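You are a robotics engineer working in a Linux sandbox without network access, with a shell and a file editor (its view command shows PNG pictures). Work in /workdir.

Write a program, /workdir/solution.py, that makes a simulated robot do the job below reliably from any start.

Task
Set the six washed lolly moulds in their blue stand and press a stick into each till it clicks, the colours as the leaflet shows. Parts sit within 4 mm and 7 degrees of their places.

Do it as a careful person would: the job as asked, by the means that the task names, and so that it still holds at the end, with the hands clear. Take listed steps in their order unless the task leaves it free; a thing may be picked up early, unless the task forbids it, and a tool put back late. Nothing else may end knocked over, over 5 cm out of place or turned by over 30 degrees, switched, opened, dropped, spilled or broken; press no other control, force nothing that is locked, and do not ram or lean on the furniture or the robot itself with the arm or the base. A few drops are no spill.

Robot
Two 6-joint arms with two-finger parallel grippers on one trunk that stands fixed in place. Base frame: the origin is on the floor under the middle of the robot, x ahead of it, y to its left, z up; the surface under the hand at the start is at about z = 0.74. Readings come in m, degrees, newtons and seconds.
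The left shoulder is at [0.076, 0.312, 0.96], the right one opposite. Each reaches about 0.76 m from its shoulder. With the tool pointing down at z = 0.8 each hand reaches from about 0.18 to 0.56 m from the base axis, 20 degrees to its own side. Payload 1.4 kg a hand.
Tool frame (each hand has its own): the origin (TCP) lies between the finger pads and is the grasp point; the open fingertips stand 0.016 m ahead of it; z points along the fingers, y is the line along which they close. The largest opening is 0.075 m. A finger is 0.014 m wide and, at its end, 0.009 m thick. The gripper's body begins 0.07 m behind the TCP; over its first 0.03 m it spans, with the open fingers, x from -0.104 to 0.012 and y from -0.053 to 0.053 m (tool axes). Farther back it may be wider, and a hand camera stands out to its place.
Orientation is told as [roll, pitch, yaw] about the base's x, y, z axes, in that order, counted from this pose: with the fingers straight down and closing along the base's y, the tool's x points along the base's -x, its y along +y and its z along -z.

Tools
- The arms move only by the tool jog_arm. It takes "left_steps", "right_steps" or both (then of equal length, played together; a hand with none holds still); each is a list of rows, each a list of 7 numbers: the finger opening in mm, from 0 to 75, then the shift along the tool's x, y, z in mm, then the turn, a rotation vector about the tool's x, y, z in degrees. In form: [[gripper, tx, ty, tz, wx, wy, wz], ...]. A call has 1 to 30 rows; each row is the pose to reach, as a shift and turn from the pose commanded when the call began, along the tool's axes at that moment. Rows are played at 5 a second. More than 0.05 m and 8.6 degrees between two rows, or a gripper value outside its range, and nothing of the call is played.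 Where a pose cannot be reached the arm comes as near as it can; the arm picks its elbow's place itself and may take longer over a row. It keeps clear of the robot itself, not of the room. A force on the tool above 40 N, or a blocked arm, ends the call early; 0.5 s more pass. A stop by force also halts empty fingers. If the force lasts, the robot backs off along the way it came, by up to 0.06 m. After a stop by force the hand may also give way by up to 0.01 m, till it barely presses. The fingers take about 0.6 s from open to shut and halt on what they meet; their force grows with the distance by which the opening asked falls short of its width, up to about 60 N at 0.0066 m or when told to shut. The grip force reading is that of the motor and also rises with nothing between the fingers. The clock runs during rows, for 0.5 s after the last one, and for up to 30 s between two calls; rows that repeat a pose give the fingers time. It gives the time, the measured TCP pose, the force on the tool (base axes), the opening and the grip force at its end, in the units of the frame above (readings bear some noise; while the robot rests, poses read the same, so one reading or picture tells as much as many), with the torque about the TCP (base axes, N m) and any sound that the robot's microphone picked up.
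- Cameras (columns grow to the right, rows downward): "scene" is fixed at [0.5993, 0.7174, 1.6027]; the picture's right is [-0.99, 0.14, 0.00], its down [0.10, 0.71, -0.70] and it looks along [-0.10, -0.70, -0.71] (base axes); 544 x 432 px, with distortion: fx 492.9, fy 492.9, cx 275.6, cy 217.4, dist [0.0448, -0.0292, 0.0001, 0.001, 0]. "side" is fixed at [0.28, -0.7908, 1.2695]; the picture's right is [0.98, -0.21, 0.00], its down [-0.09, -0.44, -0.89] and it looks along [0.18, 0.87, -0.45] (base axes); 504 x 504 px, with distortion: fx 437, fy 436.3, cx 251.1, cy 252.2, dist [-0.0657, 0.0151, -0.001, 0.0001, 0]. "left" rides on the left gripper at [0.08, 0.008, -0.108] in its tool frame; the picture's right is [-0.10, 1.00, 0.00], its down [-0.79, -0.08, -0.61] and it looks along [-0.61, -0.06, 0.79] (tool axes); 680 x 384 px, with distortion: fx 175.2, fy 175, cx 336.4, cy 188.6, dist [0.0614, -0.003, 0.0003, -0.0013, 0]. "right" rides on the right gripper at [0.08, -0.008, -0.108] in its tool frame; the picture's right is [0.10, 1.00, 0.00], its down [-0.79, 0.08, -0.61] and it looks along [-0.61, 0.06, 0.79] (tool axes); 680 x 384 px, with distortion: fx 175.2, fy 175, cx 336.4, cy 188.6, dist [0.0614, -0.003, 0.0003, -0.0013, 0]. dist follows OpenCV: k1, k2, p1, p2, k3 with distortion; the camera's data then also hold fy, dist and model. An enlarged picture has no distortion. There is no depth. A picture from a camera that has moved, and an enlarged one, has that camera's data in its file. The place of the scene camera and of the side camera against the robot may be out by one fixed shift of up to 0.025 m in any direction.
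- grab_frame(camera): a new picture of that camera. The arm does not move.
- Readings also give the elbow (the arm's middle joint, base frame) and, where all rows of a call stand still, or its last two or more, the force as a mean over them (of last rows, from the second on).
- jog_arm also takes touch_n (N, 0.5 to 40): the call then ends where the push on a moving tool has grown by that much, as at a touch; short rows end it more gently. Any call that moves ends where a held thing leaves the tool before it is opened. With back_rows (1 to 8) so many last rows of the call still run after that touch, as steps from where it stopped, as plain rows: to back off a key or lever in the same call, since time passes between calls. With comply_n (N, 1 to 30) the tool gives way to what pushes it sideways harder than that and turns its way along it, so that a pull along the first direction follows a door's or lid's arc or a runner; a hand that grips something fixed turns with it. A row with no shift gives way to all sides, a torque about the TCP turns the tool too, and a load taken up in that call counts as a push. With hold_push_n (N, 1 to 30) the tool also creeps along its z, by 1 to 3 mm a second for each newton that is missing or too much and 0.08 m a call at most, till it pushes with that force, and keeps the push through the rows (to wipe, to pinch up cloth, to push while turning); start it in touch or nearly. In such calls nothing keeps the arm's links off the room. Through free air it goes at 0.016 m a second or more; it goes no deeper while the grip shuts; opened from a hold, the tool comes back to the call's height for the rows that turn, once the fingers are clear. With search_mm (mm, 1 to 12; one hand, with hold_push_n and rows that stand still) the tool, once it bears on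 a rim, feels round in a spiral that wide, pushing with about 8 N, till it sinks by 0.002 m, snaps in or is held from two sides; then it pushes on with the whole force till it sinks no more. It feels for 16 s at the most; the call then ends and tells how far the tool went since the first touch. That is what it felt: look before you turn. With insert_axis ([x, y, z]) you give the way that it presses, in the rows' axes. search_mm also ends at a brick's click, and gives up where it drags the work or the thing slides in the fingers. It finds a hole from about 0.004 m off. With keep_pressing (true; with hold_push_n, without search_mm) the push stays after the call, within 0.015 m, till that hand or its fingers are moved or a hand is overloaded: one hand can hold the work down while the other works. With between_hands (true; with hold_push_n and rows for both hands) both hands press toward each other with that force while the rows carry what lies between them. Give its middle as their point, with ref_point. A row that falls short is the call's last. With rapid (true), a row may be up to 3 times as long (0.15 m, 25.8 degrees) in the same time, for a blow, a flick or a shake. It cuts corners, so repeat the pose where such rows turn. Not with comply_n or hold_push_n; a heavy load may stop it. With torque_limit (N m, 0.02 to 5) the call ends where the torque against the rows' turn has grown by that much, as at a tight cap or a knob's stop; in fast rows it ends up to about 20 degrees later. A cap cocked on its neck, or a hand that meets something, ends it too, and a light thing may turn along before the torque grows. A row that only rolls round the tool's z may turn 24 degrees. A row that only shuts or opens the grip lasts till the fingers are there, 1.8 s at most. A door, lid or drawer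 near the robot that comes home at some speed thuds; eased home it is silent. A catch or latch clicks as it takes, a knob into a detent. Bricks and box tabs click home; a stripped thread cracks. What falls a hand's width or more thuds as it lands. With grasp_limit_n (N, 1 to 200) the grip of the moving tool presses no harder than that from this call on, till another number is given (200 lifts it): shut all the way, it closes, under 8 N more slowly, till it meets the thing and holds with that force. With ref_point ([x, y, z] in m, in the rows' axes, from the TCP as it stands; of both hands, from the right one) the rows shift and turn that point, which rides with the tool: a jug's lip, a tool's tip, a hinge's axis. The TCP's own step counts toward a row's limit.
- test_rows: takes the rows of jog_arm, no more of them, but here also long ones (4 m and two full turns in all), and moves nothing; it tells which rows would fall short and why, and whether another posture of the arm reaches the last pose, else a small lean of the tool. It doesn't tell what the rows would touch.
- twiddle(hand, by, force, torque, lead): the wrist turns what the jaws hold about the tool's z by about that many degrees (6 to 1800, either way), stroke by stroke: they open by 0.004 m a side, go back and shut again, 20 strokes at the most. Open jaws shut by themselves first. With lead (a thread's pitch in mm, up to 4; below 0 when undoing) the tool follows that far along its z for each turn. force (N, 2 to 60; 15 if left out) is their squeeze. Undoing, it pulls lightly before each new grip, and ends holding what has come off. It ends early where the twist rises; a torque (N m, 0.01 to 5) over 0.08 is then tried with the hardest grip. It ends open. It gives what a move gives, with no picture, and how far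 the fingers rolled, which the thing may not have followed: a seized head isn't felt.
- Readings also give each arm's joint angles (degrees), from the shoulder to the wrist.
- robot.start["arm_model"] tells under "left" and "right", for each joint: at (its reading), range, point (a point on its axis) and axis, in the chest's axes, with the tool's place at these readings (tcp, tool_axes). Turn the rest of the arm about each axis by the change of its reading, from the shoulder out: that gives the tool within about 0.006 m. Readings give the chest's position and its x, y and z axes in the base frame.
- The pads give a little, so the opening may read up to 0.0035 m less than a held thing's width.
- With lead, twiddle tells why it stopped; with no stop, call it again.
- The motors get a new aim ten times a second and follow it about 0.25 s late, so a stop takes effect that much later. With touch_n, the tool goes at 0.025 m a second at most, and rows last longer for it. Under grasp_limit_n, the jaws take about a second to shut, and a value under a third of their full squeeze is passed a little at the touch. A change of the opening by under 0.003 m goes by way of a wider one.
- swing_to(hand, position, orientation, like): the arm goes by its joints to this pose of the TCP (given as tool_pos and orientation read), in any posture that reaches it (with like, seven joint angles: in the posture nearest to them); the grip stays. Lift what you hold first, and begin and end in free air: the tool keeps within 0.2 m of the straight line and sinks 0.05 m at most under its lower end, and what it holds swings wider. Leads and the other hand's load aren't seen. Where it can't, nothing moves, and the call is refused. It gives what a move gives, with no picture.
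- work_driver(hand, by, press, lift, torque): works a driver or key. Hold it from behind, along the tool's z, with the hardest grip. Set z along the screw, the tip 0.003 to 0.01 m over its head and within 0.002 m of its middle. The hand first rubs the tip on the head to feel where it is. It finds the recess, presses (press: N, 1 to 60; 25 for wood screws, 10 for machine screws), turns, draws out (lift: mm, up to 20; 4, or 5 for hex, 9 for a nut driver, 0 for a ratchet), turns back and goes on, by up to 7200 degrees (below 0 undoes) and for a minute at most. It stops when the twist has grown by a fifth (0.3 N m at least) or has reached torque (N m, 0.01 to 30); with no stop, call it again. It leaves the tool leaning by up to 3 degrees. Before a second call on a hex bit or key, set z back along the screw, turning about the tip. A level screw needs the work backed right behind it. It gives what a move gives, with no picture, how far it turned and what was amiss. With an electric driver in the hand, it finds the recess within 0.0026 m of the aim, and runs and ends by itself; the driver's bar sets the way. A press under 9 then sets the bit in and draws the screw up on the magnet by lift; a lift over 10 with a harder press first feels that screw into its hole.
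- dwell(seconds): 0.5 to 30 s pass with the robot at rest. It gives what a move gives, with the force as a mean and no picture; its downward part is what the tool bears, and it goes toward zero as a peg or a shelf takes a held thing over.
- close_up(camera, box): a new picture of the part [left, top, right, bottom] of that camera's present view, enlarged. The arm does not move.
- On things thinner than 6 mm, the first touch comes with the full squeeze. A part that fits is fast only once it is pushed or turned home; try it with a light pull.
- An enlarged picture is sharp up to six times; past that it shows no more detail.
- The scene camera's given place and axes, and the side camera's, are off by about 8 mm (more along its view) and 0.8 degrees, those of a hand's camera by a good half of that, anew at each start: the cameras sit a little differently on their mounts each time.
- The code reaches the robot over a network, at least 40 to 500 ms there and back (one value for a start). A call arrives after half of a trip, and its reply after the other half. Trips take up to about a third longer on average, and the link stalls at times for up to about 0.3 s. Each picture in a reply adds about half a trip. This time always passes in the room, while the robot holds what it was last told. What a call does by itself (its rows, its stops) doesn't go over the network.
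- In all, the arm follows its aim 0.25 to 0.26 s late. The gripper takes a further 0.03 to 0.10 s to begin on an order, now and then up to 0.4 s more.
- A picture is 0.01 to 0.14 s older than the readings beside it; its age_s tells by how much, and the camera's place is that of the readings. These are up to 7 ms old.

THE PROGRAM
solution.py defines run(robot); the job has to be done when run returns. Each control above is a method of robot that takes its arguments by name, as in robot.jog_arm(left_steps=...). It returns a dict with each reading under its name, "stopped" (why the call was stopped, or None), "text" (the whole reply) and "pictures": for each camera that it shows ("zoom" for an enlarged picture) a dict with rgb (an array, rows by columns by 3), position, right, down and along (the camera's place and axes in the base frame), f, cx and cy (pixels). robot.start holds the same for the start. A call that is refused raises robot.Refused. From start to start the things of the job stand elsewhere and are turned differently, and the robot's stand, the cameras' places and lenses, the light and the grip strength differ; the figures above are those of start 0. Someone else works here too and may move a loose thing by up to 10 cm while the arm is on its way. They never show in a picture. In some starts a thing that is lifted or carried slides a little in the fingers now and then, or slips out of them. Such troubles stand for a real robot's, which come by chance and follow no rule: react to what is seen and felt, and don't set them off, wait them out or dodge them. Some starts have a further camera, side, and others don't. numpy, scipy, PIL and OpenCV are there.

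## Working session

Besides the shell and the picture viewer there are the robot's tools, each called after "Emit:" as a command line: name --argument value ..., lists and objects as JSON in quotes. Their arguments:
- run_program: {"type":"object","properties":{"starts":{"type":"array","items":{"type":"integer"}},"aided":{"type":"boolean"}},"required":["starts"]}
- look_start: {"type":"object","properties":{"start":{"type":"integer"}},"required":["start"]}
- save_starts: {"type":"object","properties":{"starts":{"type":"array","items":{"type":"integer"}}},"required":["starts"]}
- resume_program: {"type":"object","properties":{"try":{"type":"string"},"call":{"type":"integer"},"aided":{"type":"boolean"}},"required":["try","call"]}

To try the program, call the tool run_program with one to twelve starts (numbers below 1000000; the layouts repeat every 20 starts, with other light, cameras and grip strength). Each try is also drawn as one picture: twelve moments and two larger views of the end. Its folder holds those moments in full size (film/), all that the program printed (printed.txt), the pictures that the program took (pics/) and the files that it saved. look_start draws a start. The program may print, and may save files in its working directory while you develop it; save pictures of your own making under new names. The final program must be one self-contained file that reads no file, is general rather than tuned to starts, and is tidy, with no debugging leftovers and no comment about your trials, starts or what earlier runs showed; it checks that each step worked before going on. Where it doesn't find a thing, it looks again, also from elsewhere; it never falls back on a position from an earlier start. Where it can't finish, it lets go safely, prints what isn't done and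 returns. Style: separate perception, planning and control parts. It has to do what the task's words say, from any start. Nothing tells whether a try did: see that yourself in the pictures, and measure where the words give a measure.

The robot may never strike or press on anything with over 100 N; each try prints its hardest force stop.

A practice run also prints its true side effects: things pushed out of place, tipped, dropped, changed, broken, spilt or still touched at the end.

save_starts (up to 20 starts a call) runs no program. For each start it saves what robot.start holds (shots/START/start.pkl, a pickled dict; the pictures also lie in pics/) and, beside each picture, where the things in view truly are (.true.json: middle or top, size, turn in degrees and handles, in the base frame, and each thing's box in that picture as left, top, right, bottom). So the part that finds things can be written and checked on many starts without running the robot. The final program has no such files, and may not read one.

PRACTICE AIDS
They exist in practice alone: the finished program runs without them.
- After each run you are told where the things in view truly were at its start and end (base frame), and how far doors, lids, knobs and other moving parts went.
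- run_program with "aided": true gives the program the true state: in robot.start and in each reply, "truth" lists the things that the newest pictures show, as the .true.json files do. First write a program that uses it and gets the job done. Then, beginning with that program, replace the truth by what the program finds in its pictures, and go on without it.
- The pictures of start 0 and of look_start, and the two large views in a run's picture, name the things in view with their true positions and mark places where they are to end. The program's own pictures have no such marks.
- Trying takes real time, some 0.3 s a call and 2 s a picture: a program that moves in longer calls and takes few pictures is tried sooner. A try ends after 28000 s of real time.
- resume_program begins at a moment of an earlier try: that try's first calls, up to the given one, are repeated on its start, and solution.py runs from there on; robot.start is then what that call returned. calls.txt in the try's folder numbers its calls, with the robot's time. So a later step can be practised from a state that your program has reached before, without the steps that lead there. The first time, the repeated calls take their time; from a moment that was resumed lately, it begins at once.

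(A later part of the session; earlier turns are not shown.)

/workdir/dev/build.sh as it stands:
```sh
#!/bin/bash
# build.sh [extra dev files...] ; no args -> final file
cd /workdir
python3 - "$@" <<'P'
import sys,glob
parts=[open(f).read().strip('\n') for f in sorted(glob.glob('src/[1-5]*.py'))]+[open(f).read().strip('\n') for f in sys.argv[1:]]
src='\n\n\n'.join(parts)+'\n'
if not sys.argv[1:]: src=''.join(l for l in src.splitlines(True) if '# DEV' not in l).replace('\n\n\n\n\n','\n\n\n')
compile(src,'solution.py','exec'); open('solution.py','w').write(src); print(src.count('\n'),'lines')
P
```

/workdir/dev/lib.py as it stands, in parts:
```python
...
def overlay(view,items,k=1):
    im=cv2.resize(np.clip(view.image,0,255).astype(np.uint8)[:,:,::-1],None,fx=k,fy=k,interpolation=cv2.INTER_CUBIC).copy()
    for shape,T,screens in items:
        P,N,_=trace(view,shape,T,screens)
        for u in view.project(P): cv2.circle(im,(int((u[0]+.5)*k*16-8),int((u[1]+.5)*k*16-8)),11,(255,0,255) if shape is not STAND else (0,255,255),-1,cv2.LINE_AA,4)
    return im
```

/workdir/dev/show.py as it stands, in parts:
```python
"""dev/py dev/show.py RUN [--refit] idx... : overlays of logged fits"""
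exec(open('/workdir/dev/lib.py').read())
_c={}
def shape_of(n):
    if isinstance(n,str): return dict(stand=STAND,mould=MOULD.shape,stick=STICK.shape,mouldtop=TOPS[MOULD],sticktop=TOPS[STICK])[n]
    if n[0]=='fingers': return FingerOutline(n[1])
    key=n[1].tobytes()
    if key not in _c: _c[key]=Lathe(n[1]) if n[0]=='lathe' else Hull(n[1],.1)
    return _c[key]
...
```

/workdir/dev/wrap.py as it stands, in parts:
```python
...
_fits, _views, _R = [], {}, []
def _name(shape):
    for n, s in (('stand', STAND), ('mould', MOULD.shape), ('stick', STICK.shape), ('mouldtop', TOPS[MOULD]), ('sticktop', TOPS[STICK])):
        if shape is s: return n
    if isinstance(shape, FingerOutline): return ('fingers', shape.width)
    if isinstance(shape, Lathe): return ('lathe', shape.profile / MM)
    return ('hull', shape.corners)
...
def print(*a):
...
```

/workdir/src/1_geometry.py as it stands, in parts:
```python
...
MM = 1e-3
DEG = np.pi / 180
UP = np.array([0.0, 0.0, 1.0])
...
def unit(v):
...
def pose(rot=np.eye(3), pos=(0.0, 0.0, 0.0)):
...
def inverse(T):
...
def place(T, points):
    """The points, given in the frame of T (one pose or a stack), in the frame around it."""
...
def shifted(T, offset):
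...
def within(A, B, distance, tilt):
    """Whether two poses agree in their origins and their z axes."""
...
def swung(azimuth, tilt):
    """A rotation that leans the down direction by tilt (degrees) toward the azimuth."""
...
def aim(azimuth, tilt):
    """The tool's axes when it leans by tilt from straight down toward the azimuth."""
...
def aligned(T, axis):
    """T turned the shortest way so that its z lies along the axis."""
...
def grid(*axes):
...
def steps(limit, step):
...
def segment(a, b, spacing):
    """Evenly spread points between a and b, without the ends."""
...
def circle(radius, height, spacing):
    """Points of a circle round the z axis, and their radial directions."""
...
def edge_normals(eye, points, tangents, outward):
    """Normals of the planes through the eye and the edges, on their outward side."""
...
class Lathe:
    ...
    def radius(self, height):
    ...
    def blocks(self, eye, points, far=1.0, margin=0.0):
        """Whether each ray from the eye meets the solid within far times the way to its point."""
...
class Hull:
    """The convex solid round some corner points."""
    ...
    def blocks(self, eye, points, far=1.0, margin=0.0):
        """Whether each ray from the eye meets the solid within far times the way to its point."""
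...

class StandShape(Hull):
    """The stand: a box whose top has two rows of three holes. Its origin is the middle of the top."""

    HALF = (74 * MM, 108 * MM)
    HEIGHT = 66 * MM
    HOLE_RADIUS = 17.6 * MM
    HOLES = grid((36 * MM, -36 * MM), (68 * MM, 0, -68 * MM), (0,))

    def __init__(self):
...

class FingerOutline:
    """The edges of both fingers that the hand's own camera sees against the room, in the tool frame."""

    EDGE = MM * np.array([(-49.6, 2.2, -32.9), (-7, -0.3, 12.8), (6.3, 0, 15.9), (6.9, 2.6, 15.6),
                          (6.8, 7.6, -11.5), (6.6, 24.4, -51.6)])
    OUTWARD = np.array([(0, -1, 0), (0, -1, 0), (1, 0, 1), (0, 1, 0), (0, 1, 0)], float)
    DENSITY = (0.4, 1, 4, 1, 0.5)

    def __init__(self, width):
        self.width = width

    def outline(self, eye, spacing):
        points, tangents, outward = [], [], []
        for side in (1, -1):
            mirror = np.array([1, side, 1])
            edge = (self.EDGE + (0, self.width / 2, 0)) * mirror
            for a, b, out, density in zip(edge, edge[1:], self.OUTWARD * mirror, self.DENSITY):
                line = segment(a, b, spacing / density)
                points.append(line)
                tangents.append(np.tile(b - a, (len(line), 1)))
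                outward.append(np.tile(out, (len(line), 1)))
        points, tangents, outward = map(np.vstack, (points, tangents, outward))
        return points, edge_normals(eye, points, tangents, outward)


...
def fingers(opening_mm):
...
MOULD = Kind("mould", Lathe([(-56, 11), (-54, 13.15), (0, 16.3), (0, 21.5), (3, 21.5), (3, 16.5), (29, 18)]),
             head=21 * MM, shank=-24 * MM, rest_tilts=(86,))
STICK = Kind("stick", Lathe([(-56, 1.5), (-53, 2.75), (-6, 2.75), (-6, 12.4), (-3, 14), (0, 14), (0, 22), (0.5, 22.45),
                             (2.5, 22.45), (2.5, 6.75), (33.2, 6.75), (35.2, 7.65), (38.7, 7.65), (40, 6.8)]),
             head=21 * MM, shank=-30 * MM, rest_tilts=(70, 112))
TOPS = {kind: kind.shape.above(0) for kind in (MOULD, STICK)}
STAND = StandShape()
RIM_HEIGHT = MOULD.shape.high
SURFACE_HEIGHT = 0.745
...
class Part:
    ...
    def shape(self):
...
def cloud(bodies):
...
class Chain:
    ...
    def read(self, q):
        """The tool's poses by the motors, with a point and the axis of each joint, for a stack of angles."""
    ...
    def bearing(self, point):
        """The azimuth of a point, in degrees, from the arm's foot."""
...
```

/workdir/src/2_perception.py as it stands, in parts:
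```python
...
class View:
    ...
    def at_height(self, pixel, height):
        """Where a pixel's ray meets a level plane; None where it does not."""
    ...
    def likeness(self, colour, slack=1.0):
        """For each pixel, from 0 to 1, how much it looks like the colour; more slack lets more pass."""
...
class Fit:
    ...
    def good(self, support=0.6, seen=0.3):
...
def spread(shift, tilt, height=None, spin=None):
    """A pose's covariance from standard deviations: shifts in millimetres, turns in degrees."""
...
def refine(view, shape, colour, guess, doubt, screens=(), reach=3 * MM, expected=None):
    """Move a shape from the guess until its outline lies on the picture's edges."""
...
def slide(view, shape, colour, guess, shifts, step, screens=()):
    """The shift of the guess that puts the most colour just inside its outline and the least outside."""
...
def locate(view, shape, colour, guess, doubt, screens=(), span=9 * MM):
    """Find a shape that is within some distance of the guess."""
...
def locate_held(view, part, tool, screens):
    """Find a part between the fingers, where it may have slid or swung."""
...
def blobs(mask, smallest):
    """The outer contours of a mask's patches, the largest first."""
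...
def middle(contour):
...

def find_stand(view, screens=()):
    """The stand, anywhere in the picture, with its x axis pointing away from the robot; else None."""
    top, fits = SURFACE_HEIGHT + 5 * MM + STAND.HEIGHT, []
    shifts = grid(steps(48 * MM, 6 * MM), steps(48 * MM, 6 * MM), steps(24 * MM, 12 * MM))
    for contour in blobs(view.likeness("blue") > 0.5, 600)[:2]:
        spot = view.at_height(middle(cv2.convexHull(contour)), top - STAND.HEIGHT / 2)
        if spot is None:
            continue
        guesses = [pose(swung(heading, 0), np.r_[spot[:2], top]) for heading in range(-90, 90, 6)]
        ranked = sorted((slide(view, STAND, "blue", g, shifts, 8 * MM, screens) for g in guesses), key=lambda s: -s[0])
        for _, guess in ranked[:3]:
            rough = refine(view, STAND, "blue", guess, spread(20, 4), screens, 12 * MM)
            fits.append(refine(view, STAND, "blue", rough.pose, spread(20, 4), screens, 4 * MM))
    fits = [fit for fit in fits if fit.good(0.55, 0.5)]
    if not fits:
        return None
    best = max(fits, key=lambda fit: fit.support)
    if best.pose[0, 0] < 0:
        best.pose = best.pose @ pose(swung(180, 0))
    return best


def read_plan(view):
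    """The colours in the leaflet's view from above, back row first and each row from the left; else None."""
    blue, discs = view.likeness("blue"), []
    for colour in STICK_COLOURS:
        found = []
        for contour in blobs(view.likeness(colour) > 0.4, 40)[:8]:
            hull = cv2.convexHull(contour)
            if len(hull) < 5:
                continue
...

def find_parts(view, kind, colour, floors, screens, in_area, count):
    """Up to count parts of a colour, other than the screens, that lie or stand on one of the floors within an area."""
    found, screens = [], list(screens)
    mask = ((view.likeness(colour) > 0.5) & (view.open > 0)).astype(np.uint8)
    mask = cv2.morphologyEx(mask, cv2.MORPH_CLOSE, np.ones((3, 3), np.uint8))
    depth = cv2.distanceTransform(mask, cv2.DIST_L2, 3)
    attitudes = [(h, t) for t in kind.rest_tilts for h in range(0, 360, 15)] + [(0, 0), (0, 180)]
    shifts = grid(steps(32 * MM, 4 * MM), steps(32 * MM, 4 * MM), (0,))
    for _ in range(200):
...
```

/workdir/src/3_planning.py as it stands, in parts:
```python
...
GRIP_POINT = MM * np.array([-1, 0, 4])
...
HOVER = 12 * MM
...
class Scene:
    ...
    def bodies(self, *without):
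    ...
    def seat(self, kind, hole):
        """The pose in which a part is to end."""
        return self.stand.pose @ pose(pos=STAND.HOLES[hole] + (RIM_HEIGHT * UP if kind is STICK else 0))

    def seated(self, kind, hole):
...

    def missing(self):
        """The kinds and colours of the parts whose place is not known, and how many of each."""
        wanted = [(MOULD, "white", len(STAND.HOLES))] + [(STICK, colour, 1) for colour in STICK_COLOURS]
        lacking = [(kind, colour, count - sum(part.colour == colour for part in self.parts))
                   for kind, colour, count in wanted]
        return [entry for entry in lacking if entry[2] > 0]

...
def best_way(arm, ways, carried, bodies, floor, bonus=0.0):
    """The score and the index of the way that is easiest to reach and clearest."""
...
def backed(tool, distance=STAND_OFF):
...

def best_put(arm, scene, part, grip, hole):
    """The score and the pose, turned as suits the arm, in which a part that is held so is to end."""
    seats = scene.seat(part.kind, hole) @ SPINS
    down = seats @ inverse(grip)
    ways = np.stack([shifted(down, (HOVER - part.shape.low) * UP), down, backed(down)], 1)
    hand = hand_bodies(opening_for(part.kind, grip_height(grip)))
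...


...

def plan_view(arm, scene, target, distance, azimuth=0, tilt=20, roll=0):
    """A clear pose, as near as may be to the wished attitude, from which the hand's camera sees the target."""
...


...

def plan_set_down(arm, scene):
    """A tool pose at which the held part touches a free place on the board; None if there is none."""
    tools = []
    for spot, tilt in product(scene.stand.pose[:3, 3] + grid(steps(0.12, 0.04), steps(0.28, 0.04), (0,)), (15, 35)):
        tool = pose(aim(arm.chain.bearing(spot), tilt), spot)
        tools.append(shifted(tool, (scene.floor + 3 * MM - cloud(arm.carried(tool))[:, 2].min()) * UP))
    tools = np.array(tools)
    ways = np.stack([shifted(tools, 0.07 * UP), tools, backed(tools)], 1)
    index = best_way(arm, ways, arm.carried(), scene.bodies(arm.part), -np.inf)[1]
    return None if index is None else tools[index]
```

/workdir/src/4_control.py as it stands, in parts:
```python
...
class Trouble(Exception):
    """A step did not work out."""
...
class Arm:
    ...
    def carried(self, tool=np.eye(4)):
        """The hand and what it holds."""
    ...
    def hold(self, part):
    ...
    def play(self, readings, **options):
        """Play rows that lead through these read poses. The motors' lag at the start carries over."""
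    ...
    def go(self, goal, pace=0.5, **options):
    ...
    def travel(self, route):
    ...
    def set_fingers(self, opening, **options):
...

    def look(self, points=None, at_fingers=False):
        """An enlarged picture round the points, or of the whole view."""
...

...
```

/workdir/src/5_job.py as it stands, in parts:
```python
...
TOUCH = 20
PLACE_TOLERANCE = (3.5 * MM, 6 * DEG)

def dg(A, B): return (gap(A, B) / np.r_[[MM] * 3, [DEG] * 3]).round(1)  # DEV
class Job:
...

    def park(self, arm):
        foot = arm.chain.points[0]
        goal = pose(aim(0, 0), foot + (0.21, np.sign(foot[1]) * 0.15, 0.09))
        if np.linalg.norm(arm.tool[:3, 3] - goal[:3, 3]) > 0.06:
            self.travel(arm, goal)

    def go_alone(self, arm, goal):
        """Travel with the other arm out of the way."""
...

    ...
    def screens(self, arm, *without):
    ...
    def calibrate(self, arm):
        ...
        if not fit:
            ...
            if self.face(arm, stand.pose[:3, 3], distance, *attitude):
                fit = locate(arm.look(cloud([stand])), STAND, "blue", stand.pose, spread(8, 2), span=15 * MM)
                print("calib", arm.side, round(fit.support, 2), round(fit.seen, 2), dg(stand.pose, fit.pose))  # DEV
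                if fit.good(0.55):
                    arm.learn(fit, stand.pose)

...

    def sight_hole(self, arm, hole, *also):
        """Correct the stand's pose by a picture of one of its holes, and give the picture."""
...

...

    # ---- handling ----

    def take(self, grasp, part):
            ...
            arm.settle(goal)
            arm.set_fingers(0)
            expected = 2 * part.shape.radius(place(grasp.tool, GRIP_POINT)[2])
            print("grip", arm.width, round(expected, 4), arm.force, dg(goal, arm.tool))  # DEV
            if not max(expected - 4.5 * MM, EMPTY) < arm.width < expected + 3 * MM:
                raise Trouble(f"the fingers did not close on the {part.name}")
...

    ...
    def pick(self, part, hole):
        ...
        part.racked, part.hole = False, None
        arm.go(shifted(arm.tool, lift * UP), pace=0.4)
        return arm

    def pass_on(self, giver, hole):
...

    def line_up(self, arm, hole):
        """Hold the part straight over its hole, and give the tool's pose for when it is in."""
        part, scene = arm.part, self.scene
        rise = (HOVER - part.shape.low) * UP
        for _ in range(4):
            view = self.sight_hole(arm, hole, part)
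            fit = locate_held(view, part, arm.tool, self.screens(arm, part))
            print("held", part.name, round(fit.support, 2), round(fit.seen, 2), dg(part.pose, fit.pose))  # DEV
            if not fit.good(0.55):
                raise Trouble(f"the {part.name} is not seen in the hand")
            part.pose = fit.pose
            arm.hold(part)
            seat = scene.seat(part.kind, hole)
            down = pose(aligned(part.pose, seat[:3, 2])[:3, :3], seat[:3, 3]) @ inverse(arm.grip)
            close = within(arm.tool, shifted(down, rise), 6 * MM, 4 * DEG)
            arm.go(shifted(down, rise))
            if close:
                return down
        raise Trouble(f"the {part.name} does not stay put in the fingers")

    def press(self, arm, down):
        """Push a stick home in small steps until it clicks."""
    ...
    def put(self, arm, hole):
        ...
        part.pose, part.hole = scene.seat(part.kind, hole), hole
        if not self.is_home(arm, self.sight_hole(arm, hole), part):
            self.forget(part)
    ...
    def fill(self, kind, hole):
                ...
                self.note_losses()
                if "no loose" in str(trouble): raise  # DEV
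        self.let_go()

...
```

View /workdir/view/a.png

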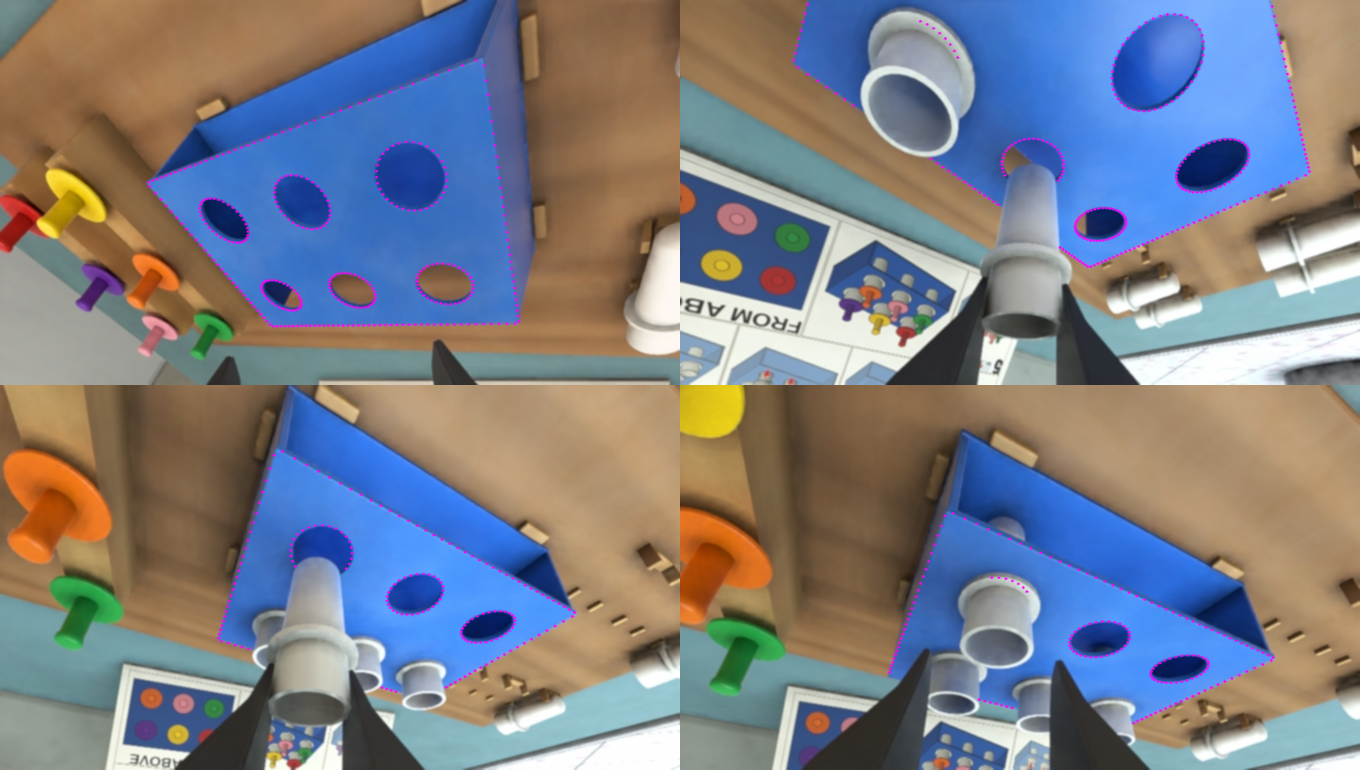

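```bash
cd /workdir && python3 - <<'E'
import re
def sub(f,a,b,n=1):
    s=open(f).read(); assert s.count(a)>=1,(f,a); open(f,'w').write(s.replace(a,b) if n==0 else s.replace(a,b,n))
def between(f,a,b,new):
    s=open(f).read(); i=s.index(a); j=s.index(b,i+1) if b else len(s); open(f,'w').write(s[:i]+new+s[j:])
g,p,pl,c,j=['src/'+x for x in('1_geometry.py','2_perception.py','3_planning.py','4_control.py','5_job.py')]
between(g,'class StandShape','class FingerOutline','''# The stand is a box whose top has two rows of three holes. Its origin is the middle of the top.
STAND_TOP = MM * np.array([(74, 108, 0), (-74, 108, 0), (-74, -108, 0), (74, -108, 0)])
STAND_HEIGHT = 66 * MM
STAND = Hull(np.vstack([STAND_TOP, STAND_TOP - STAND_HEIGHT * UP]))
HOLES = MM * grid((36, -36), (68, 0, -68), (0,))
HOLE_RADIUS = 17.6 * MM


class StandOutline:
    """The rims of the stand's top and of its open holes; with walls, the rest of its silhouette too."""

    def __init__(self, open_holes=HOLES, walls=False):
        self.open_holes, self.walls = open_holes, walls

    def outline(self, eye, spacing):
        points, tangents, outward = [], [], []
        drop = STAND_HEIGHT * UP
        for a, b in zip(STAND_TOP, np.roll(STAND_TOP, 1, 0)):
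            out = unit(a + b)
            walls = [(a, a - drop, np.sign(a)), (a - drop, b - drop, out - UP)] if self.walls else []
            for start, end, side in [(a, b, out)] + walls:
                line = segment(start, end, 1.5 * spacing)
                line = line[(line[:, 2] == 0) | ~STAND.blocks(eye, line, 10.0, -0.1 * MM)]
                points.append(line)
                tangents.append(np.tile(end - start, (len(line), 1)))
                outward.append(np.tile(side, (len(line), 1)))
        ring, radial = circle(HOLE_RADIUS, 0, spacing)
        for hole in self.open_holes:
            points.append(hole + ring)
            tangents.append(np.cross(UP, radial))
            outward.append(-radial)
        points, tangents, outward = map(np.vstack, (points, tangents, outward))
        return points, edge_normals(eye, points, tangents, outward)


''')
sub(g,'STAND = StandShape()\n','')
for f in (p,pl,j):
    s=open(f).read().replace('STAND.HOLES','HOLES').replace('STAND.HEIGHT','STAND_HEIGHT'); open(f,'w').write(s)
between(p,'def find_stand','def read_plan','''def find_stand(view, open_holes=HOLES):
    """The stand, anywhere in the picture, with its x axis pointing away from the robot; else None."""
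    top, whole, fits = SURFACE_HEIGHT + 5 * MM + STAND_HEIGHT, StandOutline(open_holes, walls=True), []
    shifts = grid(steps(48 * MM, 6 * MM), steps(48 * MM, 6 * MM), steps(24 * MM, 12 * MM))
    for contour in blobs(view.likeness("blue") > 0.5, 600)[:2]:
        spot = view.at_height(middle(cv2.convexHull(contour)), top - STAND_HEIGHT / 2)
        if spot is None:
            continue
        guesses = [pose(swung(heading, 0), np.r_[spot[:2], top]) for heading in range(-90, 90, 6)]
        ranked = sorted((slide(view, whole, "blue", g, shifts, 8 * MM) for g in guesses), key=lambda s: -s[0])
        for _, guess in ranked[:3]:
            rough = refine(view, whole, "blue", guess, spread(20, 4), reach=12 * MM)
            rough = refine(view, whole, "blue", rough.pose, spread(20, 4), reach=4 * MM)
            fits.append(refine(view, StandOutline(open_holes), "blue", rough.pose, spread(20, 4)))
    fits = [fit for fit in fits if fit.good(0.6, 0.5)]
    if not fits:
        return None
    best = max(fits, key=lambda fit: fit.support)
    if best.pose[0, 0] < 0:
        best.pose = best.pose @ pose(swung(180, 0))
    return best


def locate_stand(view, guess, doubt, open_holes=HOLES, screens=(), span=9 * MM):
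    """Find the stand near a guess, by its silhouette first and then by the rims of its top."""
    rough = locate(view, StandOutline(open_holes, walls=True), "blue", guess, doubt, screens, span)
    fits = [refine(view, StandOutline(open_holes), "blue", start, doubt, screens, expected=guess)
            for start in (guess, rough.pose)]
    return max(fits, key=lambda fit: fit.support)


''')
# planning
sub(pl,'''    def missing(self):''','''    def open_holes(self):
        return [spot for hole, spot in enumerate(HOLES) if not self.seated(MOULD, hole)]

    def missing(self):''')
sub(pl,'''def best_put(''','''def rise_of(part):
    """How far over its seat a part is lined up: its foot then clears the rims of the seated moulds."""
    return (HOVER - part.shape.low + (RIM_HEIGHT if part.kind is MOULD else 0)) * UP


def best_put(''')
sub(pl,'shifted(down, (HOVER - part.shape.low) * UP), down','shifted(down, rise_of(part)), down')
sub(pl,'''def plan_view(''','''def plan_park(arm):
    """A pose beside the work that leaves it free for the other arm."""
    foot = arm.chain.points[0]
    spot = foot + (0.23, np.sign(foot[1]) * 0.16, 0.08)
    return pose(aim(arm.chain.bearing(spot), 20), spot)


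def plan_view(''')
between(pl,'def plan_set_down',None,'''def plan_set_down(arm, scene):
    """A tool pose at which the held part touches a free place well within the board; None if there is none."""
    tools, offsets = [], grid((-0.02, 0.02, 0.06, 0.1, 0.13), steps(0.28, 0.04), (0,))
    for spot, tilt in product(scene.stand.pose[:3, 3] + offsets, (15, 35)):
        tool = pose(aim(arm.chain.bearing(spot), tilt), spot)
        tools.append(shifted(tool, (scene.floor + 3 * MM - cloud(arm.carried(tool))[:, 2].min()) * UP))
    tools = np.array(tools)
    ways = np.stack([shifted(tools, 0.07 * UP), tools, backed(tools)], 1)
    index = best_way(arm, ways, arm.carried(), scene.bodies(arm.part), -np.inf)[1]
    return None if index is None else tools[index]
''')
# control
sub(c,'''    def look(self''','''    def grip_round(self, width):
        """Close on a thing of about this width by degrees, so that the arm can give way to its middle."""
        for self.opening in (width + 4 * MM, width - 2 * MM, 0):
            reply = self.play([self.reading])
        if reply["stopped"]:
            self.set_fingers(0)

    def look(self''')
# job
between(j,'    def park(','    def go_alone','''    def park(self, arm):
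        goal = plan_park(arm)
        if np.linalg.norm(arm.tool[:3, 3] - goal[:3, 3]) > 0.06:
            self.travel(arm, goal)

''')
sub(j,'''locate(arm.look(cloud([stand])), STAND, "blue", stand.pose, spread(8, 2), span=15 * MM)''','''locate_stand(arm.look(cloud([stand])), stand.pose, spread(8, 2), span=15 * MM)''')
sub(j,'if fit.good(0.55):\n                    arm.learn','if fit.good():\n                    arm.learn')
between(j,'    def sight_hole','    # ---- handling','''    def look_at_hole(self, arm, hole, *also):
        region = place(self.scene.stand.pose, HOLES[hole] + grid((-0.06, 0.06), (-0.07, 0.07), (0, 0.05)))
        return arm.look(np.vstack([region, cloud(also)]))

    def sight_seat(self, arm, view, kind, hole):
        """Where the picture shows the seat for a part: a hole of the stand, or the rim of the mould in it."""
        scene, mould = self.scene, self.scene.seated(MOULD, hole)
        if kind is STICK:
            fit = locate(view, mould.seen_shape, mould.colour, mould.pose, spread(2, 1), self.screens(arm, mould))
            print("mould", round(fit.support, 2), round(fit.seen, 2), dg(mould.pose, fit.pose))  # DEV
            return shifted(fit.pose, RIM_HEIGHT * UP) if fit.good() else None
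        fit = locate_stand(view, scene.stand.pose, spread(2, 0.3), scene.open_holes(), self.screens(arm, scene.stand))
        print("stand", round(fit.support, 2), round(fit.seen, 2), dg(scene.stand.pose, fit.pose))  # DEV
        return fit.pose @ pose(pos=HOLES[hole]) if fit.good(0.6, 0.1) else None

    def is_home(self, arm, view, part):
        """Whether the picture shows a part in its hole."""
        seat = self.scene.seat(part.kind, part.hole)
        fit = locate(view, part.seen_shape, part.colour, seat, spread(2, 2, 3), self.screens(arm, part))
        print("home", part.name, round(fit.support, 2), round(fit.seen, 2), dg(seat, fit.pose))  # DEV
        return fit.good(0.55) and within(seat, fit.pose, *PLACE_TOLERANCE)

    def sight_held(self, arm, view):
        """Correct how the held part sits in the fingers."""
        part = arm.part
        fit = locate_held(view, part, arm.tool, self.screens(arm, part))
        print("held", part.name, round(fit.support, 2), round(fit.seen, 2), dg(part.pose, fit.pose))  # DEV
        if not fit.good(0.55):
            raise Trouble(f"the {part.name} is not seen in the hand")
        part.pose = fit.pose
        arm.hold(part)

''')
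sub(j,'PLACE_TOLERANCE = (3.5 * MM, 6 * DEG)','PLACE_TOLERANCE = (7 * MM, 7 * DEG)')
sub(j,'''            arm.set_fingers(0)
            expected = 2 * part.shape.radius(place(grasp.tool, GRIP_POINT)[2])
''','''            expected = 2 * part.shape.radius(place(grasp.tool, GRIP_POINT)[2])
            arm.grip_round(expected)
''')
sub(j,'''pace=0.4)
        return arm''','''pace=0.4)
        self.sight_held(arm, arm.look(cloud([part])))
        return arm''')
between(j,'    def line_up','    def press','''    def line_up(self, arm, hole):
        """Hold the part straight over its seat, and give the tool's pose for when it is in."""
        part = arm.part
        for _ in range(3):
            view = self.look_at_hole(arm, hole, part)
            self.sight_held(arm, view)
            seat = self.sight_seat(arm, view, part.kind, hole)
            if seat is None:
                raise Trouble(f"the seat for the {part.name} is not where it was expected")
            down = pose(aligned(part.pose, UP)[:3, :3], seat[:3, 3]) @ inverse(arm.grip)
            above = shifted(down, rise_of(part))
            if not within(arm.tool, above, 15 * MM, 8 * DEG):
                break
            close = within(arm.tool, above, 6 * MM, 4 * DEG)
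            arm.go(above)
            if close:
                return down
        raise Trouble(f"the {part.name} has slid in the fingers")

''')
sub(j,'        rise = (HOVER - part.shape.low) * UP\n        self.go_alone','        rise = rise_of(part)\n        self.go_alone')
sub(j,'self.sight_hole(arm, hole), part)','self.look_at_hole(arm, hole), part)')
sub(j,'''                if "no loose" in str(trouble): raise  # DEV\n''','''                if "no loose" in str(trouble) or _ >= 3: raise  # DEV\n''')
w='dev/wrap.py'
sub(w,"    if isinstance(shape, FingerOutline)","    if isinstance(shape, StandOutline): return ('standoutline', shape.open_holes, shape.walls)\n    if isinstance(shape, FingerOutline)")
sub(w,"def find_parts(","""_ls = locate_stand
def locate_stand(view, guess, doubt, open_holes=HOLES, screens=(), span=9 * MM):
    f = _ls(view, guess, doubt, open_holes, screens, span); _fits[-1].update(shape=('standoutline', open_holes, False), pose=f.pose.copy(), support=f.support, seen=f.seen)
    return f
def find_parts(""")
sub('dev/show.py',"    if n[0]=='fingers'","    if n[0]=='standoutline': return StandOutline(n[1],n[2])\n    if n[0]=='fingers'")
sub('dev/lib.py',"if shape is not STAND","if not isinstance(shape,StandOutline)")
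E
grep -n "STAND\b" src/*.py | grep -v "STAND_" ; dev/build.sh dev/wrap.py && dev/py dev/fake.py 2>&1 | cut -c1-220
```

```text
src/1_geometry.py:246:                line = line[(line[:, 2] == 0) | ~STAND.blocks(eye, line, 10.0, -0.1 * MM)]
src/5_job.py:70:            self.scene.stand = Body(STAND, aligned(fit.pose, UP))
1695 lines
white mould 2 left p=[0.4   0.175 0.775] az=-0 tilt=20 roll=-0 t 1.1
   meet p=[0.411 0.021 0.91 ] az=-80 tilt=65 roll=-0 | axis [ 0.12 -0.7   0.71] | p=[ 0.418 -0.019  0.941] az=95 tilt=70 roll=8 t 13.2 [0.015]
   put p=[ 0.519 -0.079  0.84 ] az=30 tilt=25 roll=-0 0.0
white mould 1 left p=[0.57  0.175 0.775] az=-0 tilt=20 roll=-0 t 1.3
   meet p=[0.412 0.016 0.905] az=-80 tilt=80 roll=-0 | axis [ 0.09 -0.49  0.87] | p=[ 0.417 -0.014  0.945] az=100 tilt=60 roll=-0 t 1.7 [0.015]
   put p=[ 0.519 -0.012  0.84 ] az=40 tilt=30 roll=-0 0.0
white mould 0 left p=[0.4   0.25  0.775] az=-0 tilt=20 roll=-0 t 1.2
   meet p=[0.412 0.016 0.905] az=-80 tilt=80 roll=-0 | axis [ 0.09 -0.49  0.87] | p=[ 0.417 -0.014  0.945] az=100 tilt=65 roll=-0 t 1.4 [0.015]
   put p=[0.519 0.056 0.84 ] az=40 tilt=35 roll=0 0.0
white mould 5 left p=[0.57  0.25  0.775] az=-0 tilt=20 roll=-0 t 1.5
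   meet p=[0.411 0.021 0.91 ] az=-80 tilt=65 roll=-0 | axis [ 0.12 -0.7   0.71] | p=[ 0.418 -0.019  0.941] az=95 tilt=70 roll=8 t 5.1 [0.015]
   put p=[ 0.447 -0.079  0.84 ] az=20 tilt=25 roll=0 0.0
white mould 4 left p=[0.4   0.325 0.775] az=-0 tilt=20 roll=-0 t 1.8
   meet p=[0.411 0.021 0.91 ] az=-80 tilt=65 roll=-0 | axis [ 0.12 -0.7   0.71] | p=[ 0.418 -0.019  0.941] az=95 tilt=70 roll=8 t 2.0 [0.015]
   put p=[ 0.447 -0.011  0.84 ] az=20 tilt=25 roll=0 0.1
white mould 3 left p=[0.57  0.325 0.775] az=-0 tilt=20 roll=-0 t 1.6
   meet p=[0.411 0.021 0.91 ] az=-80 tilt=65 roll=-0 | axis [ 0.12 -0.7   0.71] | p=[ 0.418 -0.019  0.941] az=95 tilt=70 roll=8 t 1.9 [0.015]
   put p=[0.447 0.057 0.84 ] az=20 tilt=25 roll=0 0.0
purple stick 2 right p=[ 0.482 -0.31   0.835] az=0 tilt=25 roll=0 t 1.4
   put p=[ 0.519 -0.08   0.869] az=40 tilt=25 roll=0 0.1
yellow stick 1 right p=[ 0.402 -0.21   0.835] az=10 tilt=30 roll=0 t 1.9
   put p=[ 0.519 -0.012  0.869] az=40 tilt=30 roll=0 0.1
red stick 0 right p=[ 0.402 -0.31   0.834] az=0 tilt=35 roll=0 t 1.6
   put p=[0.519 0.056 0.869] az=40 tilt=35 roll=0 0.0
orange stick 5 right p=[ 0.482 -0.21   0.835] az=10 tilt=25 roll=0 t 1.6
   put p=[ 0.447 -0.079  0.869] az=30 tilt=25 roll=0 0.1
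pink stick 4 right p=[ 0.562 -0.31   0.835] az=0 tilt=25 roll=0 t 2.3
   put p=[ 0.447 -0.011  0.869] az=30 tilt=25 roll=0 0.1
green stick 3 right p=[ 0.562 -0.21   0.835] az=10 tilt=25 roll=0 t 2.3
   put p=[0.447 0.057 0.869] az=30 tilt=25 roll=0 0.1
```

Emit:
run_program --starts '[0,1,2,3,5,6]' --aided true

```text
start 0: the program ran to its end; ended at 621 s after 362 calls; force stops 1, the hardest at 40 N; side effects: none; picture: runs/008_start0/film.png
truly, at the start (base frame, m): lolly mould middle [0.583, 0.325, 0.771], turned -90.0 degrees; lolly mould middle [0.583, 0.25, 0.771], turned -90.0 degrees; lolly mould middle [0.583, 0.175, 0.771], turned -90.0 degrees; lolly mould middle [0.413, 0.325, 0.771], turned -90.0 degrees; lolly mould middle [0.413, 0.25, 0.771], turned -90.0 degrees; lolly mould middle [0.413, 0.175, 0.771], turned -90.0 degrees; lolly stick middle [0.405, -0.31, 0.802], turned -90.0 degrees; lolly stick middle [0.405, -0.21, 0.802], turned -90.0 degrees; lolly stick middle [0.485, -0.31, 0.802], turned -90.0 degrees; lolly stick middle [0.565, -0.21, 0.802], turned -90.0 degrees; lolly stick middle [0.565, -0.31, 0.802], turned -90.0 degrees; lolly stick middle [0.485, -0.21, 0.802], turned -90.0 degrees; mould stand middle [0.485, -0.01, 0.783], turned -90.0 degrees; wooden draining board middle [0.505, -0.01, 0.771], turned -90.0 degrees
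truly, at the end (base frame, m): lolly mould middle [0.448, 0.058, 0.803], turned 128.0 degrees; lolly mould middle [0.448, -0.077, 0.803], turned 118.0 degrees; lolly mould middle [0.522, -0.009, 0.803], turned 126.0 degrees; lolly mould middle [0.451, -0.011, 0.803], turned 136.0 degrees; lolly mould middle [0.522, 0.058, 0.803], turned -130.0 degrees; lolly mould middle [0.52, -0.076, 0.803], turned 135.0 degrees; lolly stick middle [0.522, 0.058, 0.838], turned -42.0 degrees; lolly stick middle [0.522, -0.009, 0.838], turned -72.0 degrees; lolly stick middle [0.52, -0.076, 0.838], turned -57.0 degrees; lolly stick middle [0.448, 0.058, 0.838], turned -71.0 degrees; lolly stick middle [0.451, -0.011, 0.838], turned -44.0 degrees; lolly stick middle [0.448, -0.077, 0.838], turned -99.0 degrees
[362] All six moulds stand with their sticks clicked in.

start 1: the program ran to its end; ended at 651 s after 385 calls; force stops 0; side effects: none; picture: runs/008_start1/film.png
truly, at the start (base frame, m): lolly mould middle [0.583, 0.325, 0.771], turned -90.0 degrees; lolly mould middle [0.583, 0.25, 0.771], turned -90.0 degrees; lolly mould middle [0.583, 0.175, 0.771], turned -90.0 degrees; lolly mould middle [0.413, 0.325, 0.771], turned -90.0 degrees; lolly mould middle [0.413, 0.25, 0.771], turned -90.0 degrees; lolly mould middle [0.413, 0.175, 0.771], turned -90.0 degrees; lolly stick middle [0.405, -0.31, 0.802], turned -90.0 degrees; lolly stick middle [0.405, -0.21, 0.802], turned -90.0 degrees; lolly stick middle [0.485, -0.31, 0.802], turned -90.0 degrees; lolly stick middle [0.565, -0.21, 0.802], turned -90.0 degrees; lolly stick middle [0.565, -0.31, 0.802], turned -90.0 degrees; lolly stick middle [0.485, -0.21, 0.802], turned -90.0 degrees
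truly, at the end (base frame, m): lolly mould middle [0.448, 0.058, 0.803], turned 149.0 degrees; lolly mould middle [0.448, -0.078, 0.803], turned 120.0 degrees; lolly mould middle [0.52, -0.01, 0.803], turned 133.0 degrees; lolly mould middle [0.45, -0.011, 0.803], turned 122.0 degrees; lolly mould middle [0.52, 0.058, 0.803], turned 135.0 degrees; lolly mould middle [0.519, -0.078, 0.803], turned 133.0 degrees; lolly stick middle [0.52, 0.058, 0.838], turned -44.0 degrees; lolly stick middle [0.52, -0.01, 0.838], turned -73.0 degrees; lolly stick middle [0.519, -0.078, 0.838], turned -60.0 degrees; lolly stick middle [0.448, 0.058, 0.838], turned -74.0 degrees; lolly stick middle [0.45, -0.011, 0.838], turned -64.0 degrees; lolly stick middle [0.448, -0.078, 0.838], turned -72.0 degrees
[385] All six moulds stand with their sticks clicked in.

start 2: the program ran to its end; ended at 670 s after 396 calls; force stops 0; side effects: none; picture: runs/008_start2/film.png
truly, at the start (base frame, m): lolly mould middle [0.583, 0.325, 0.771], turned -90.0 degrees; lolly mould middle [0.583, 0.25, 0.771], turned -90.0 degrees; lolly mould middle [0.583, 0.175, 0.771], turned -90.0 degrees; lolly mould middle [0.413, 0.325, 0.771], turned -90.0 degrees; lolly mould middle [0.413, 0.25, 0.771], turned -90.0 degrees; lolly mould middle [0.413, 0.175, 0.771], turned -90.0 degrees; lolly stick middle [0.405, -0.31, 0.802], turned -90.0 degrees; lolly stick middle [0.405, -0.21, 0.802], turned -90.0 degrees; lolly stick middle [0.485, -0.31, 0.802], turned -90.0 degrees; lolly stick middle [0.565, -0.21, 0.802], turned -90.0 degrees; lolly stick middle [0.565, -0.31, 0.802], turned -90.0 degrees; lolly stick middle [0.485, -0.21, 0.802], turned -90.0 degrees
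truly, at the end (base frame, m): lolly mould middle [0.45, 0.057, 0.803], turned 155.0 degrees; lolly mould middle [0.451, -0.075, 0.803], turned 104.0 degrees; lolly mould middle [0.522, -0.009, 0.803], turned 130.0 degrees; lolly mould middle [0.45, -0.009, 0.803], turned 128.0 degrees; lolly mould middle [0.521, 0.056, 0.803], turned -145.0 degrees; lolly mould middle [0.523, -0.078, 0.803], turned 131.0 degrees; lolly stick middle [0.521, 0.056, 0.838], turned -56.0 degrees; lolly stick middle [0.522, -0.009, 0.838], turned -81.0 degrees; lolly stick middle [0.523, -0.078, 0.838], turned -50.0 degrees; lolly stick middle [0.45, 0.057, 0.838], turned -57.0 degrees; lolly stick middle [0.45, -0.009, 0.838], turned -49.0 degrees; lolly stick middle [0.451, -0.075, 0.838], turned -72.0 degrees
[163] front right mould: the white mould is not where it was expected
[396] All six moulds stand with their sticks clicked in.

start 3: the program ran to its end; ended at 664 s after 380 calls; force stops 1, the hardest at 40 N; side effects: none; picture: runs/008_start3/film.png
truly, at the start (base frame, m): lolly mould middle [0.583, 0.325, 0.771], turned -90.0 degrees; lolly mould middle [0.583, 0.25, 0.771], turned -90.0 degrees; lolly mould middle [0.583, 0.175, 0.771], turned -90.0 degrees; lolly mould middle [0.413, 0.325, 0.771], turned -90.0 degrees; lolly mould middle [0.413, 0.25, 0.771], turned -90.0 degrees; lolly mould middle [0.413, 0.175, 0.771], turned -90.0 degrees; lolly stick middle [0.405, -0.31, 0.802], turned -90.0 degrees; lolly stick middle [0.405, -0.21, 0.802], turned -90.0 degrees; lolly stick middle [0.485, -0.31, 0.802], turned -90.0 degrees; lolly stick middle [0.565, -0.21, 0.802], turned -90.0 degrees; lolly stick middle [0.565, -0.31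, 0.802], turned -90.0 degrees; lolly stick middle [0.485, -0.21, 0.802], turned -90.0 degrees; mould stand middle [0.485, -0.01, 0.783], turned -90.0 degrees; wooden draining board middle [0.505, -0.01, 0.771], turned -90.0 degrees
truly, at the end (base frame, m): lolly mould middle [0.449, 0.057, 0.803], turned 156.0 degrees; lolly mould middle [0.449, -0.077, 0.803], turned 127.0 degrees; lolly mould middle [0.52, -0.012, 0.803], turned 139.0 degrees; lolly mould middle [0.447, -0.01, 0.803], turned 163.0 degrees; lolly mould middle [0.521, 0.055, 0.803], turned 137.0 degrees; lolly mould middle [0.521, -0.077, 0.803], turned 131.0 degrees; lolly stick middle [0.521, 0.055, 0.838], turned -47.0 degrees; lolly stick middle [0.52, -0.012, 0.838], turned -75.0 degrees; lolly stick middle [0.521, -0.077, 0.838], turned -66.0 degrees; lolly stick middle [0.449, 0.057, 0.838], turned -43.0 degrees; lolly stick middle [0.447, -0.01, 0.838], turned -39.0 degrees; lolly stick middle [0.449, -0.077, 0.838], turned -73.0 degrees
[380] All six moulds stand with their sticks clicked in.

start 5: the program ran to its end; ended at 749 s after 369 calls; force stops 0; side effects: none; picture: runs/008_start5/film.png
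truly, at the start (base frame, m): lolly mould middle [0.583, 0.325, 0.771], turned -90.0 degrees; lolly mould middle [0.583, 0.25, 0.771], turned -90.0 degrees; lolly mould middle [0.583, 0.175, 0.771], turned -90.0 degrees; lolly mould middle [0.413, 0.325, 0.771], turned -90.0 degrees; lolly mould middle [0.413, 0.25, 0.771], turned -90.0 degrees; lolly mould middle [0.413, 0.175, 0.771], turned -90.0 degrees; lolly stick middle [0.405, -0.31, 0.802], turned -90.0 degrees; lolly stick middle [0.405, -0.21, 0.802], turned -90.0 degrees; lolly stick middle [0.485, -0.31, 0.802], turned -90.0 degrees; lolly stick middle [0.565, -0.21, 0.802], turned -90.0 degrees; lolly stick middle [0.565, -0.31, 0.802], turned -90.0 degrees; lolly stick middle [0.485, -0.21, 0.802], turned -90.0 degrees
truly, at the end (base frame, m): lolly mould middle [0.447, 0.058, 0.803], turned 105.0 degrees; lolly mould middle [0.449, -0.077, 0.803], turned 125.0 degrees; lolly mould middle [0.52, -0.009, 0.803], turned 119.0 degrees; lolly mould middle [0.449, -0.01, 0.803], turned 123.0 degrees; lolly mould middle [0.521, 0.055, 0.803], turned 135.0 degrees; lolly mould middle [0.519, -0.076, 0.803], turned 136.0 degrees; lolly stick middle [0.521, 0.055, 0.838], turned -56.0 degrees; lolly stick middle [0.52, -0.009, 0.838], turned -75.0 degrees; lolly stick middle [0.519, -0.076, 0.838], turned -45.0 degrees; lolly stick middle [0.447, 0.058, 0.838], turned -70.0 degrees; lolly stick middle [0.449, -0.01, 0.838], turned -60.0 degrees; lolly stick middle [0.449, -0.077, 0.838], turned -68.0 degrees
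[369] All six moulds stand with their sticks clicked in.

start 6: the program ran to its end; ended at 698 s after 375 calls; force stops 0; side effects: none; picture: runs/008_start6/film.png
truly, at the start (base frame, m): lolly mould middle [0.583, 0.325, 0.771], turned -90.0 degrees; lolly mould middle [0.583, 0.25, 0.771], turned -90.0 degrees; lolly mould middle [0.583, 0.175, 0.771], turned -90.0 degrees; lolly mould middle [0.413, 0.325, 0.771], turned -90.0 degrees; lolly mould middle [0.413, 0.25, 0.771], turned -90.0 degrees; lolly mould middle [0.413, 0.175, 0.771], turned -90.0 degrees; lolly stick middle [0.405, -0.31, 0.802], turned -90.0 degrees; lolly stick middle [0.405, -0.21, 0.802], turned -90.0 degrees; lolly stick middle [0.485, -0.31, 0.802], turned -90.0 degrees; lolly stick middle [0.565, -0.21, 0.802], turned -90.0 degrees; lolly stick middle [0.565, -0.31, 0.802], turned -90.0 degrees; lolly stick middle [0.485, -0.21, 0.802], turned -90.0 degrees
truly, at the end (base frame, m): lolly mould middle [0.45, 0.057, 0.803], turned 147.0 degrees; lolly mould middle [0.449, -0.076, 0.803], turned 137.0 degrees; lolly mould middle [0.52, -0.009, 0.803], turned 114.0 degrees; lolly mould middle [0.449, -0.009, 0.803], turned 162.0 degrees; lolly mould middle [0.52, 0.057, 0.803], turned -147.0 degrees; lolly mould middle [0.52, -0.076, 0.803], turned 131.0 degrees; lolly stick middle [0.52, 0.057, 0.838], turned -51.0 degrees; lolly stick middle [0.52, -0.009, 0.838], turned -82.0 degrees; lolly stick middle [0.52, -0.076, 0.838], turned -53.0 degrees; lolly stick middle [0.45, 0.057, 0.838], turned -55.0 degrees; lolly stick middle [0.449, -0.009, 0.838], turned -53.0 degrees; lolly stick middle [0.449, -0.076, 0.838], turned -70.0 degrees
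[375] All six moulds stand with their sticks clicked in.
```

View /workdir/runs/008_start2/film.png

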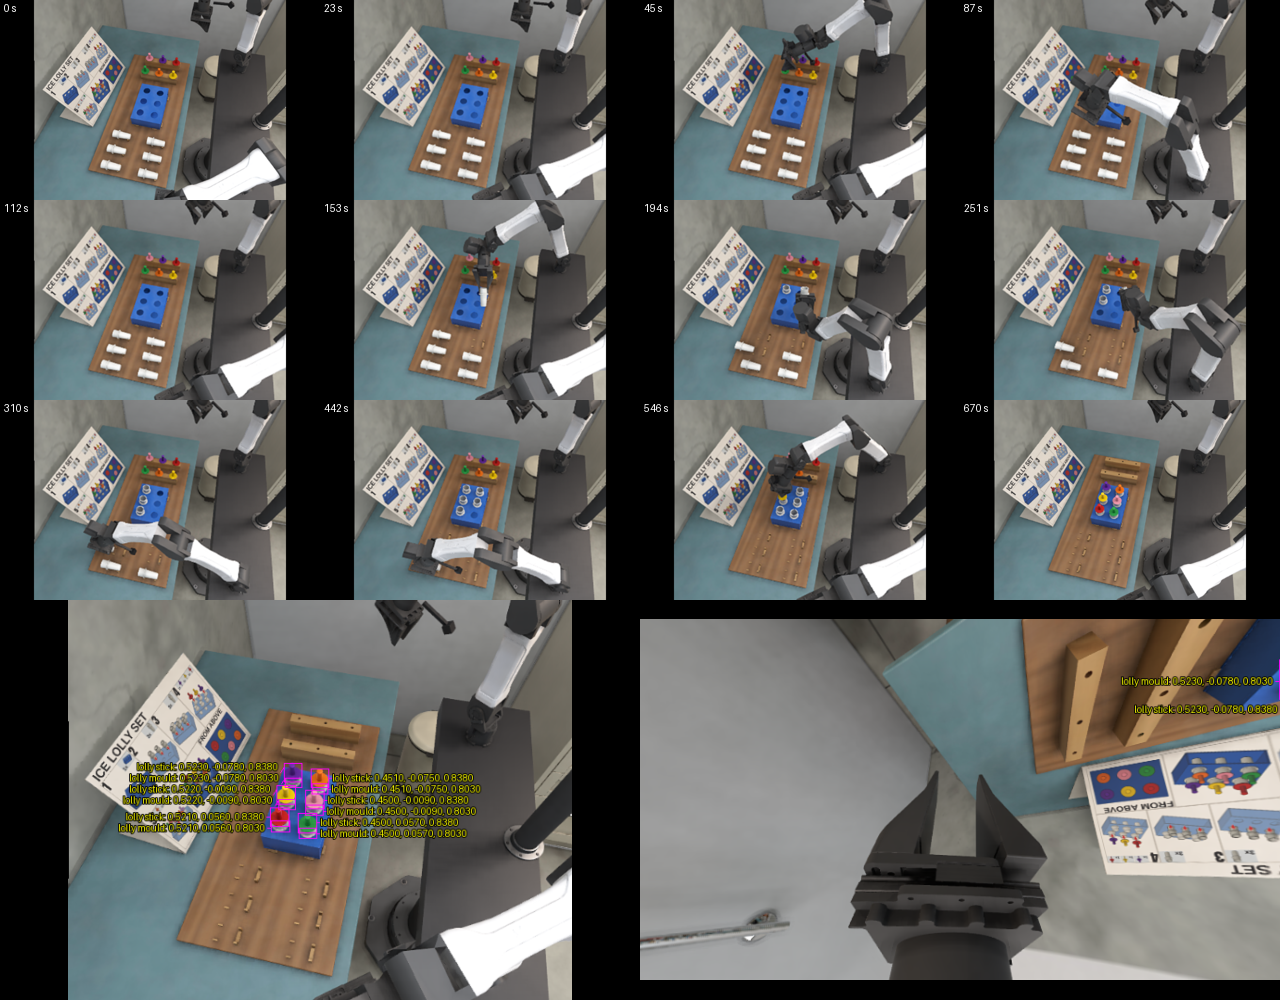

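```bash
cd /workdir; grep -h "passed its limit" -B2 -A2 runs/008_start*/trace.txt | cut -c1-260; echo; grep -A14 -B3 "not where" runs/008_start2/trace.txt | cut -c1-200; dev/py dev/tr.py runs/008_start2 155 175 | cut -c1-200
```

```text
[170] pick white mould left [ 0.339  0.003 -0.941  0.391  0.327  0.771]
[173] sight white mould 0.99 1.0 [-0.3 -1.8  0.7  0.  -0.6 -0.8]
[177] reply left stopped in row 1 (left hand): the force on the tool passed its limit at 40 N (the readings are from after the stop); the commanded pose is now the measured one None 0.0281 [0.9 0.8 2.8] [0.393 0.325 0.772] []
[178] grip 0.0281 0.0298 [-4.3 -0.1  1.9] [ 2.7  0.3  1.3  0.  -0.3 -0.3]
[180] held white mould 1.0 0.43 [ 2.3  0.3 -0.8  0.   3.   0.3]
--
[281] reply right None snap 0.0128 [ 3.8  2.3 10.5] [ 0.499 -0.067  0.852] []
[281] press 2 [ 1.5  1.5  0.2  0.3 -0.6 -0. ] [ 3.8  2.3 10.5]
[282] reply right stopped in row 1 (right hand): the force on the tool passed its limit at 40 N (the readings are from after the stop); the commanded pose is now the measured one None 0.0339 [2.  0.7 2.5] [ 0.5   -0.066  0.853] []
[284] home purple stick 1.0 1.0 [ 1.2 -0.3  1.   0.2  0.  -0. ]
[284] pick yellow stick right [ 0.415  0.091 -0.905  0.382 -0.195  0.818]

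[160] home white mould 0.96 1.0 [-1.3 -3.6  0.6  0.6 -0.3  0. ]
[160] pick white mould left [ 0.341 -0.021 -0.94   0.585  0.247  0.77 ]
[163] sight white mould 0.37 1.0 [ 5.7 -2.3  7.9 -0.1 -1.1  1.2]
[163] front right mould: the white mould is not where it was expected
[165] found white mould [0.655 0.251 0.771] [ 0.986 -0.076  0.151] False
[165] pick white mould left [ 0.479 -0.037 -0.877  0.643  0.242  0.766]
[167] sight white mould 1.0 1.0 [-0.7  2.3 -0.8 -0.1 -0.5  0.4]
[175] grip 0.0278 0.0298 [-8.4  1.3  2.5] [ 1.6  0.8  0.7  0.1 -0.2  0.2]
[177] held white mould 0.98 0.43 [ 2.4  0.2 -1.3  0.2  2.5 -0.6]
[177] meet [ 0.166 -0.971 -0.174  0.411  0.018  0.901] [-0.055  0.841 -0.538  0.416 -0.015  0.94 ]
[180] sight white mould 1.0 0.85 [ 1.   0.6 -0.2  2.1  0.4  0. ]
[188] grip 0.0342 0.0351 [ 4.3 -0.5  0.5] [-0.9 -0.5  0.4  0.2  0.1 -0.2]
[193] held white mould 0.9 0.7 [-0.4  0.8  1.   0.3 -0.2  0. ]
[193] stand 0.77 0.85 [-1.2  0.4 -0.5 -0.1  0.2  0.1]
[198] down [ 2.3 -0.1  3.5  0.1 -0.2 -0.1] [1.2 2.5 1.6]
[201] home white mould 0.94 1.0 [ 0.1  1.7  0.5  0.2 -0.2  0. ]
[201] pick white mould left [ 0.344 -0.02  -0.939  0.42   0.332  0.77 ]
[204] sight white mould 1.0 1.0 [-0.2 -1.3 -0.2 -0.  -0.3 -0.8]
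155 jog_arm 278 mould [0.522, 0.057, 0.818] y-143.0 t1
156 jog_arm 279 mould [0.519, 0.055, 0.813] y-143.0 t0
157 jog_arm 280 mould [0.519, 0.055, 0.806] y-143.0 t1
158 jog_arm 281 mould [0.52, 0.055, 0.803] y-143.0 t0
174 jog_arm 311 mould [0.643, 0.25, 0.769] y-93.0 t84
```

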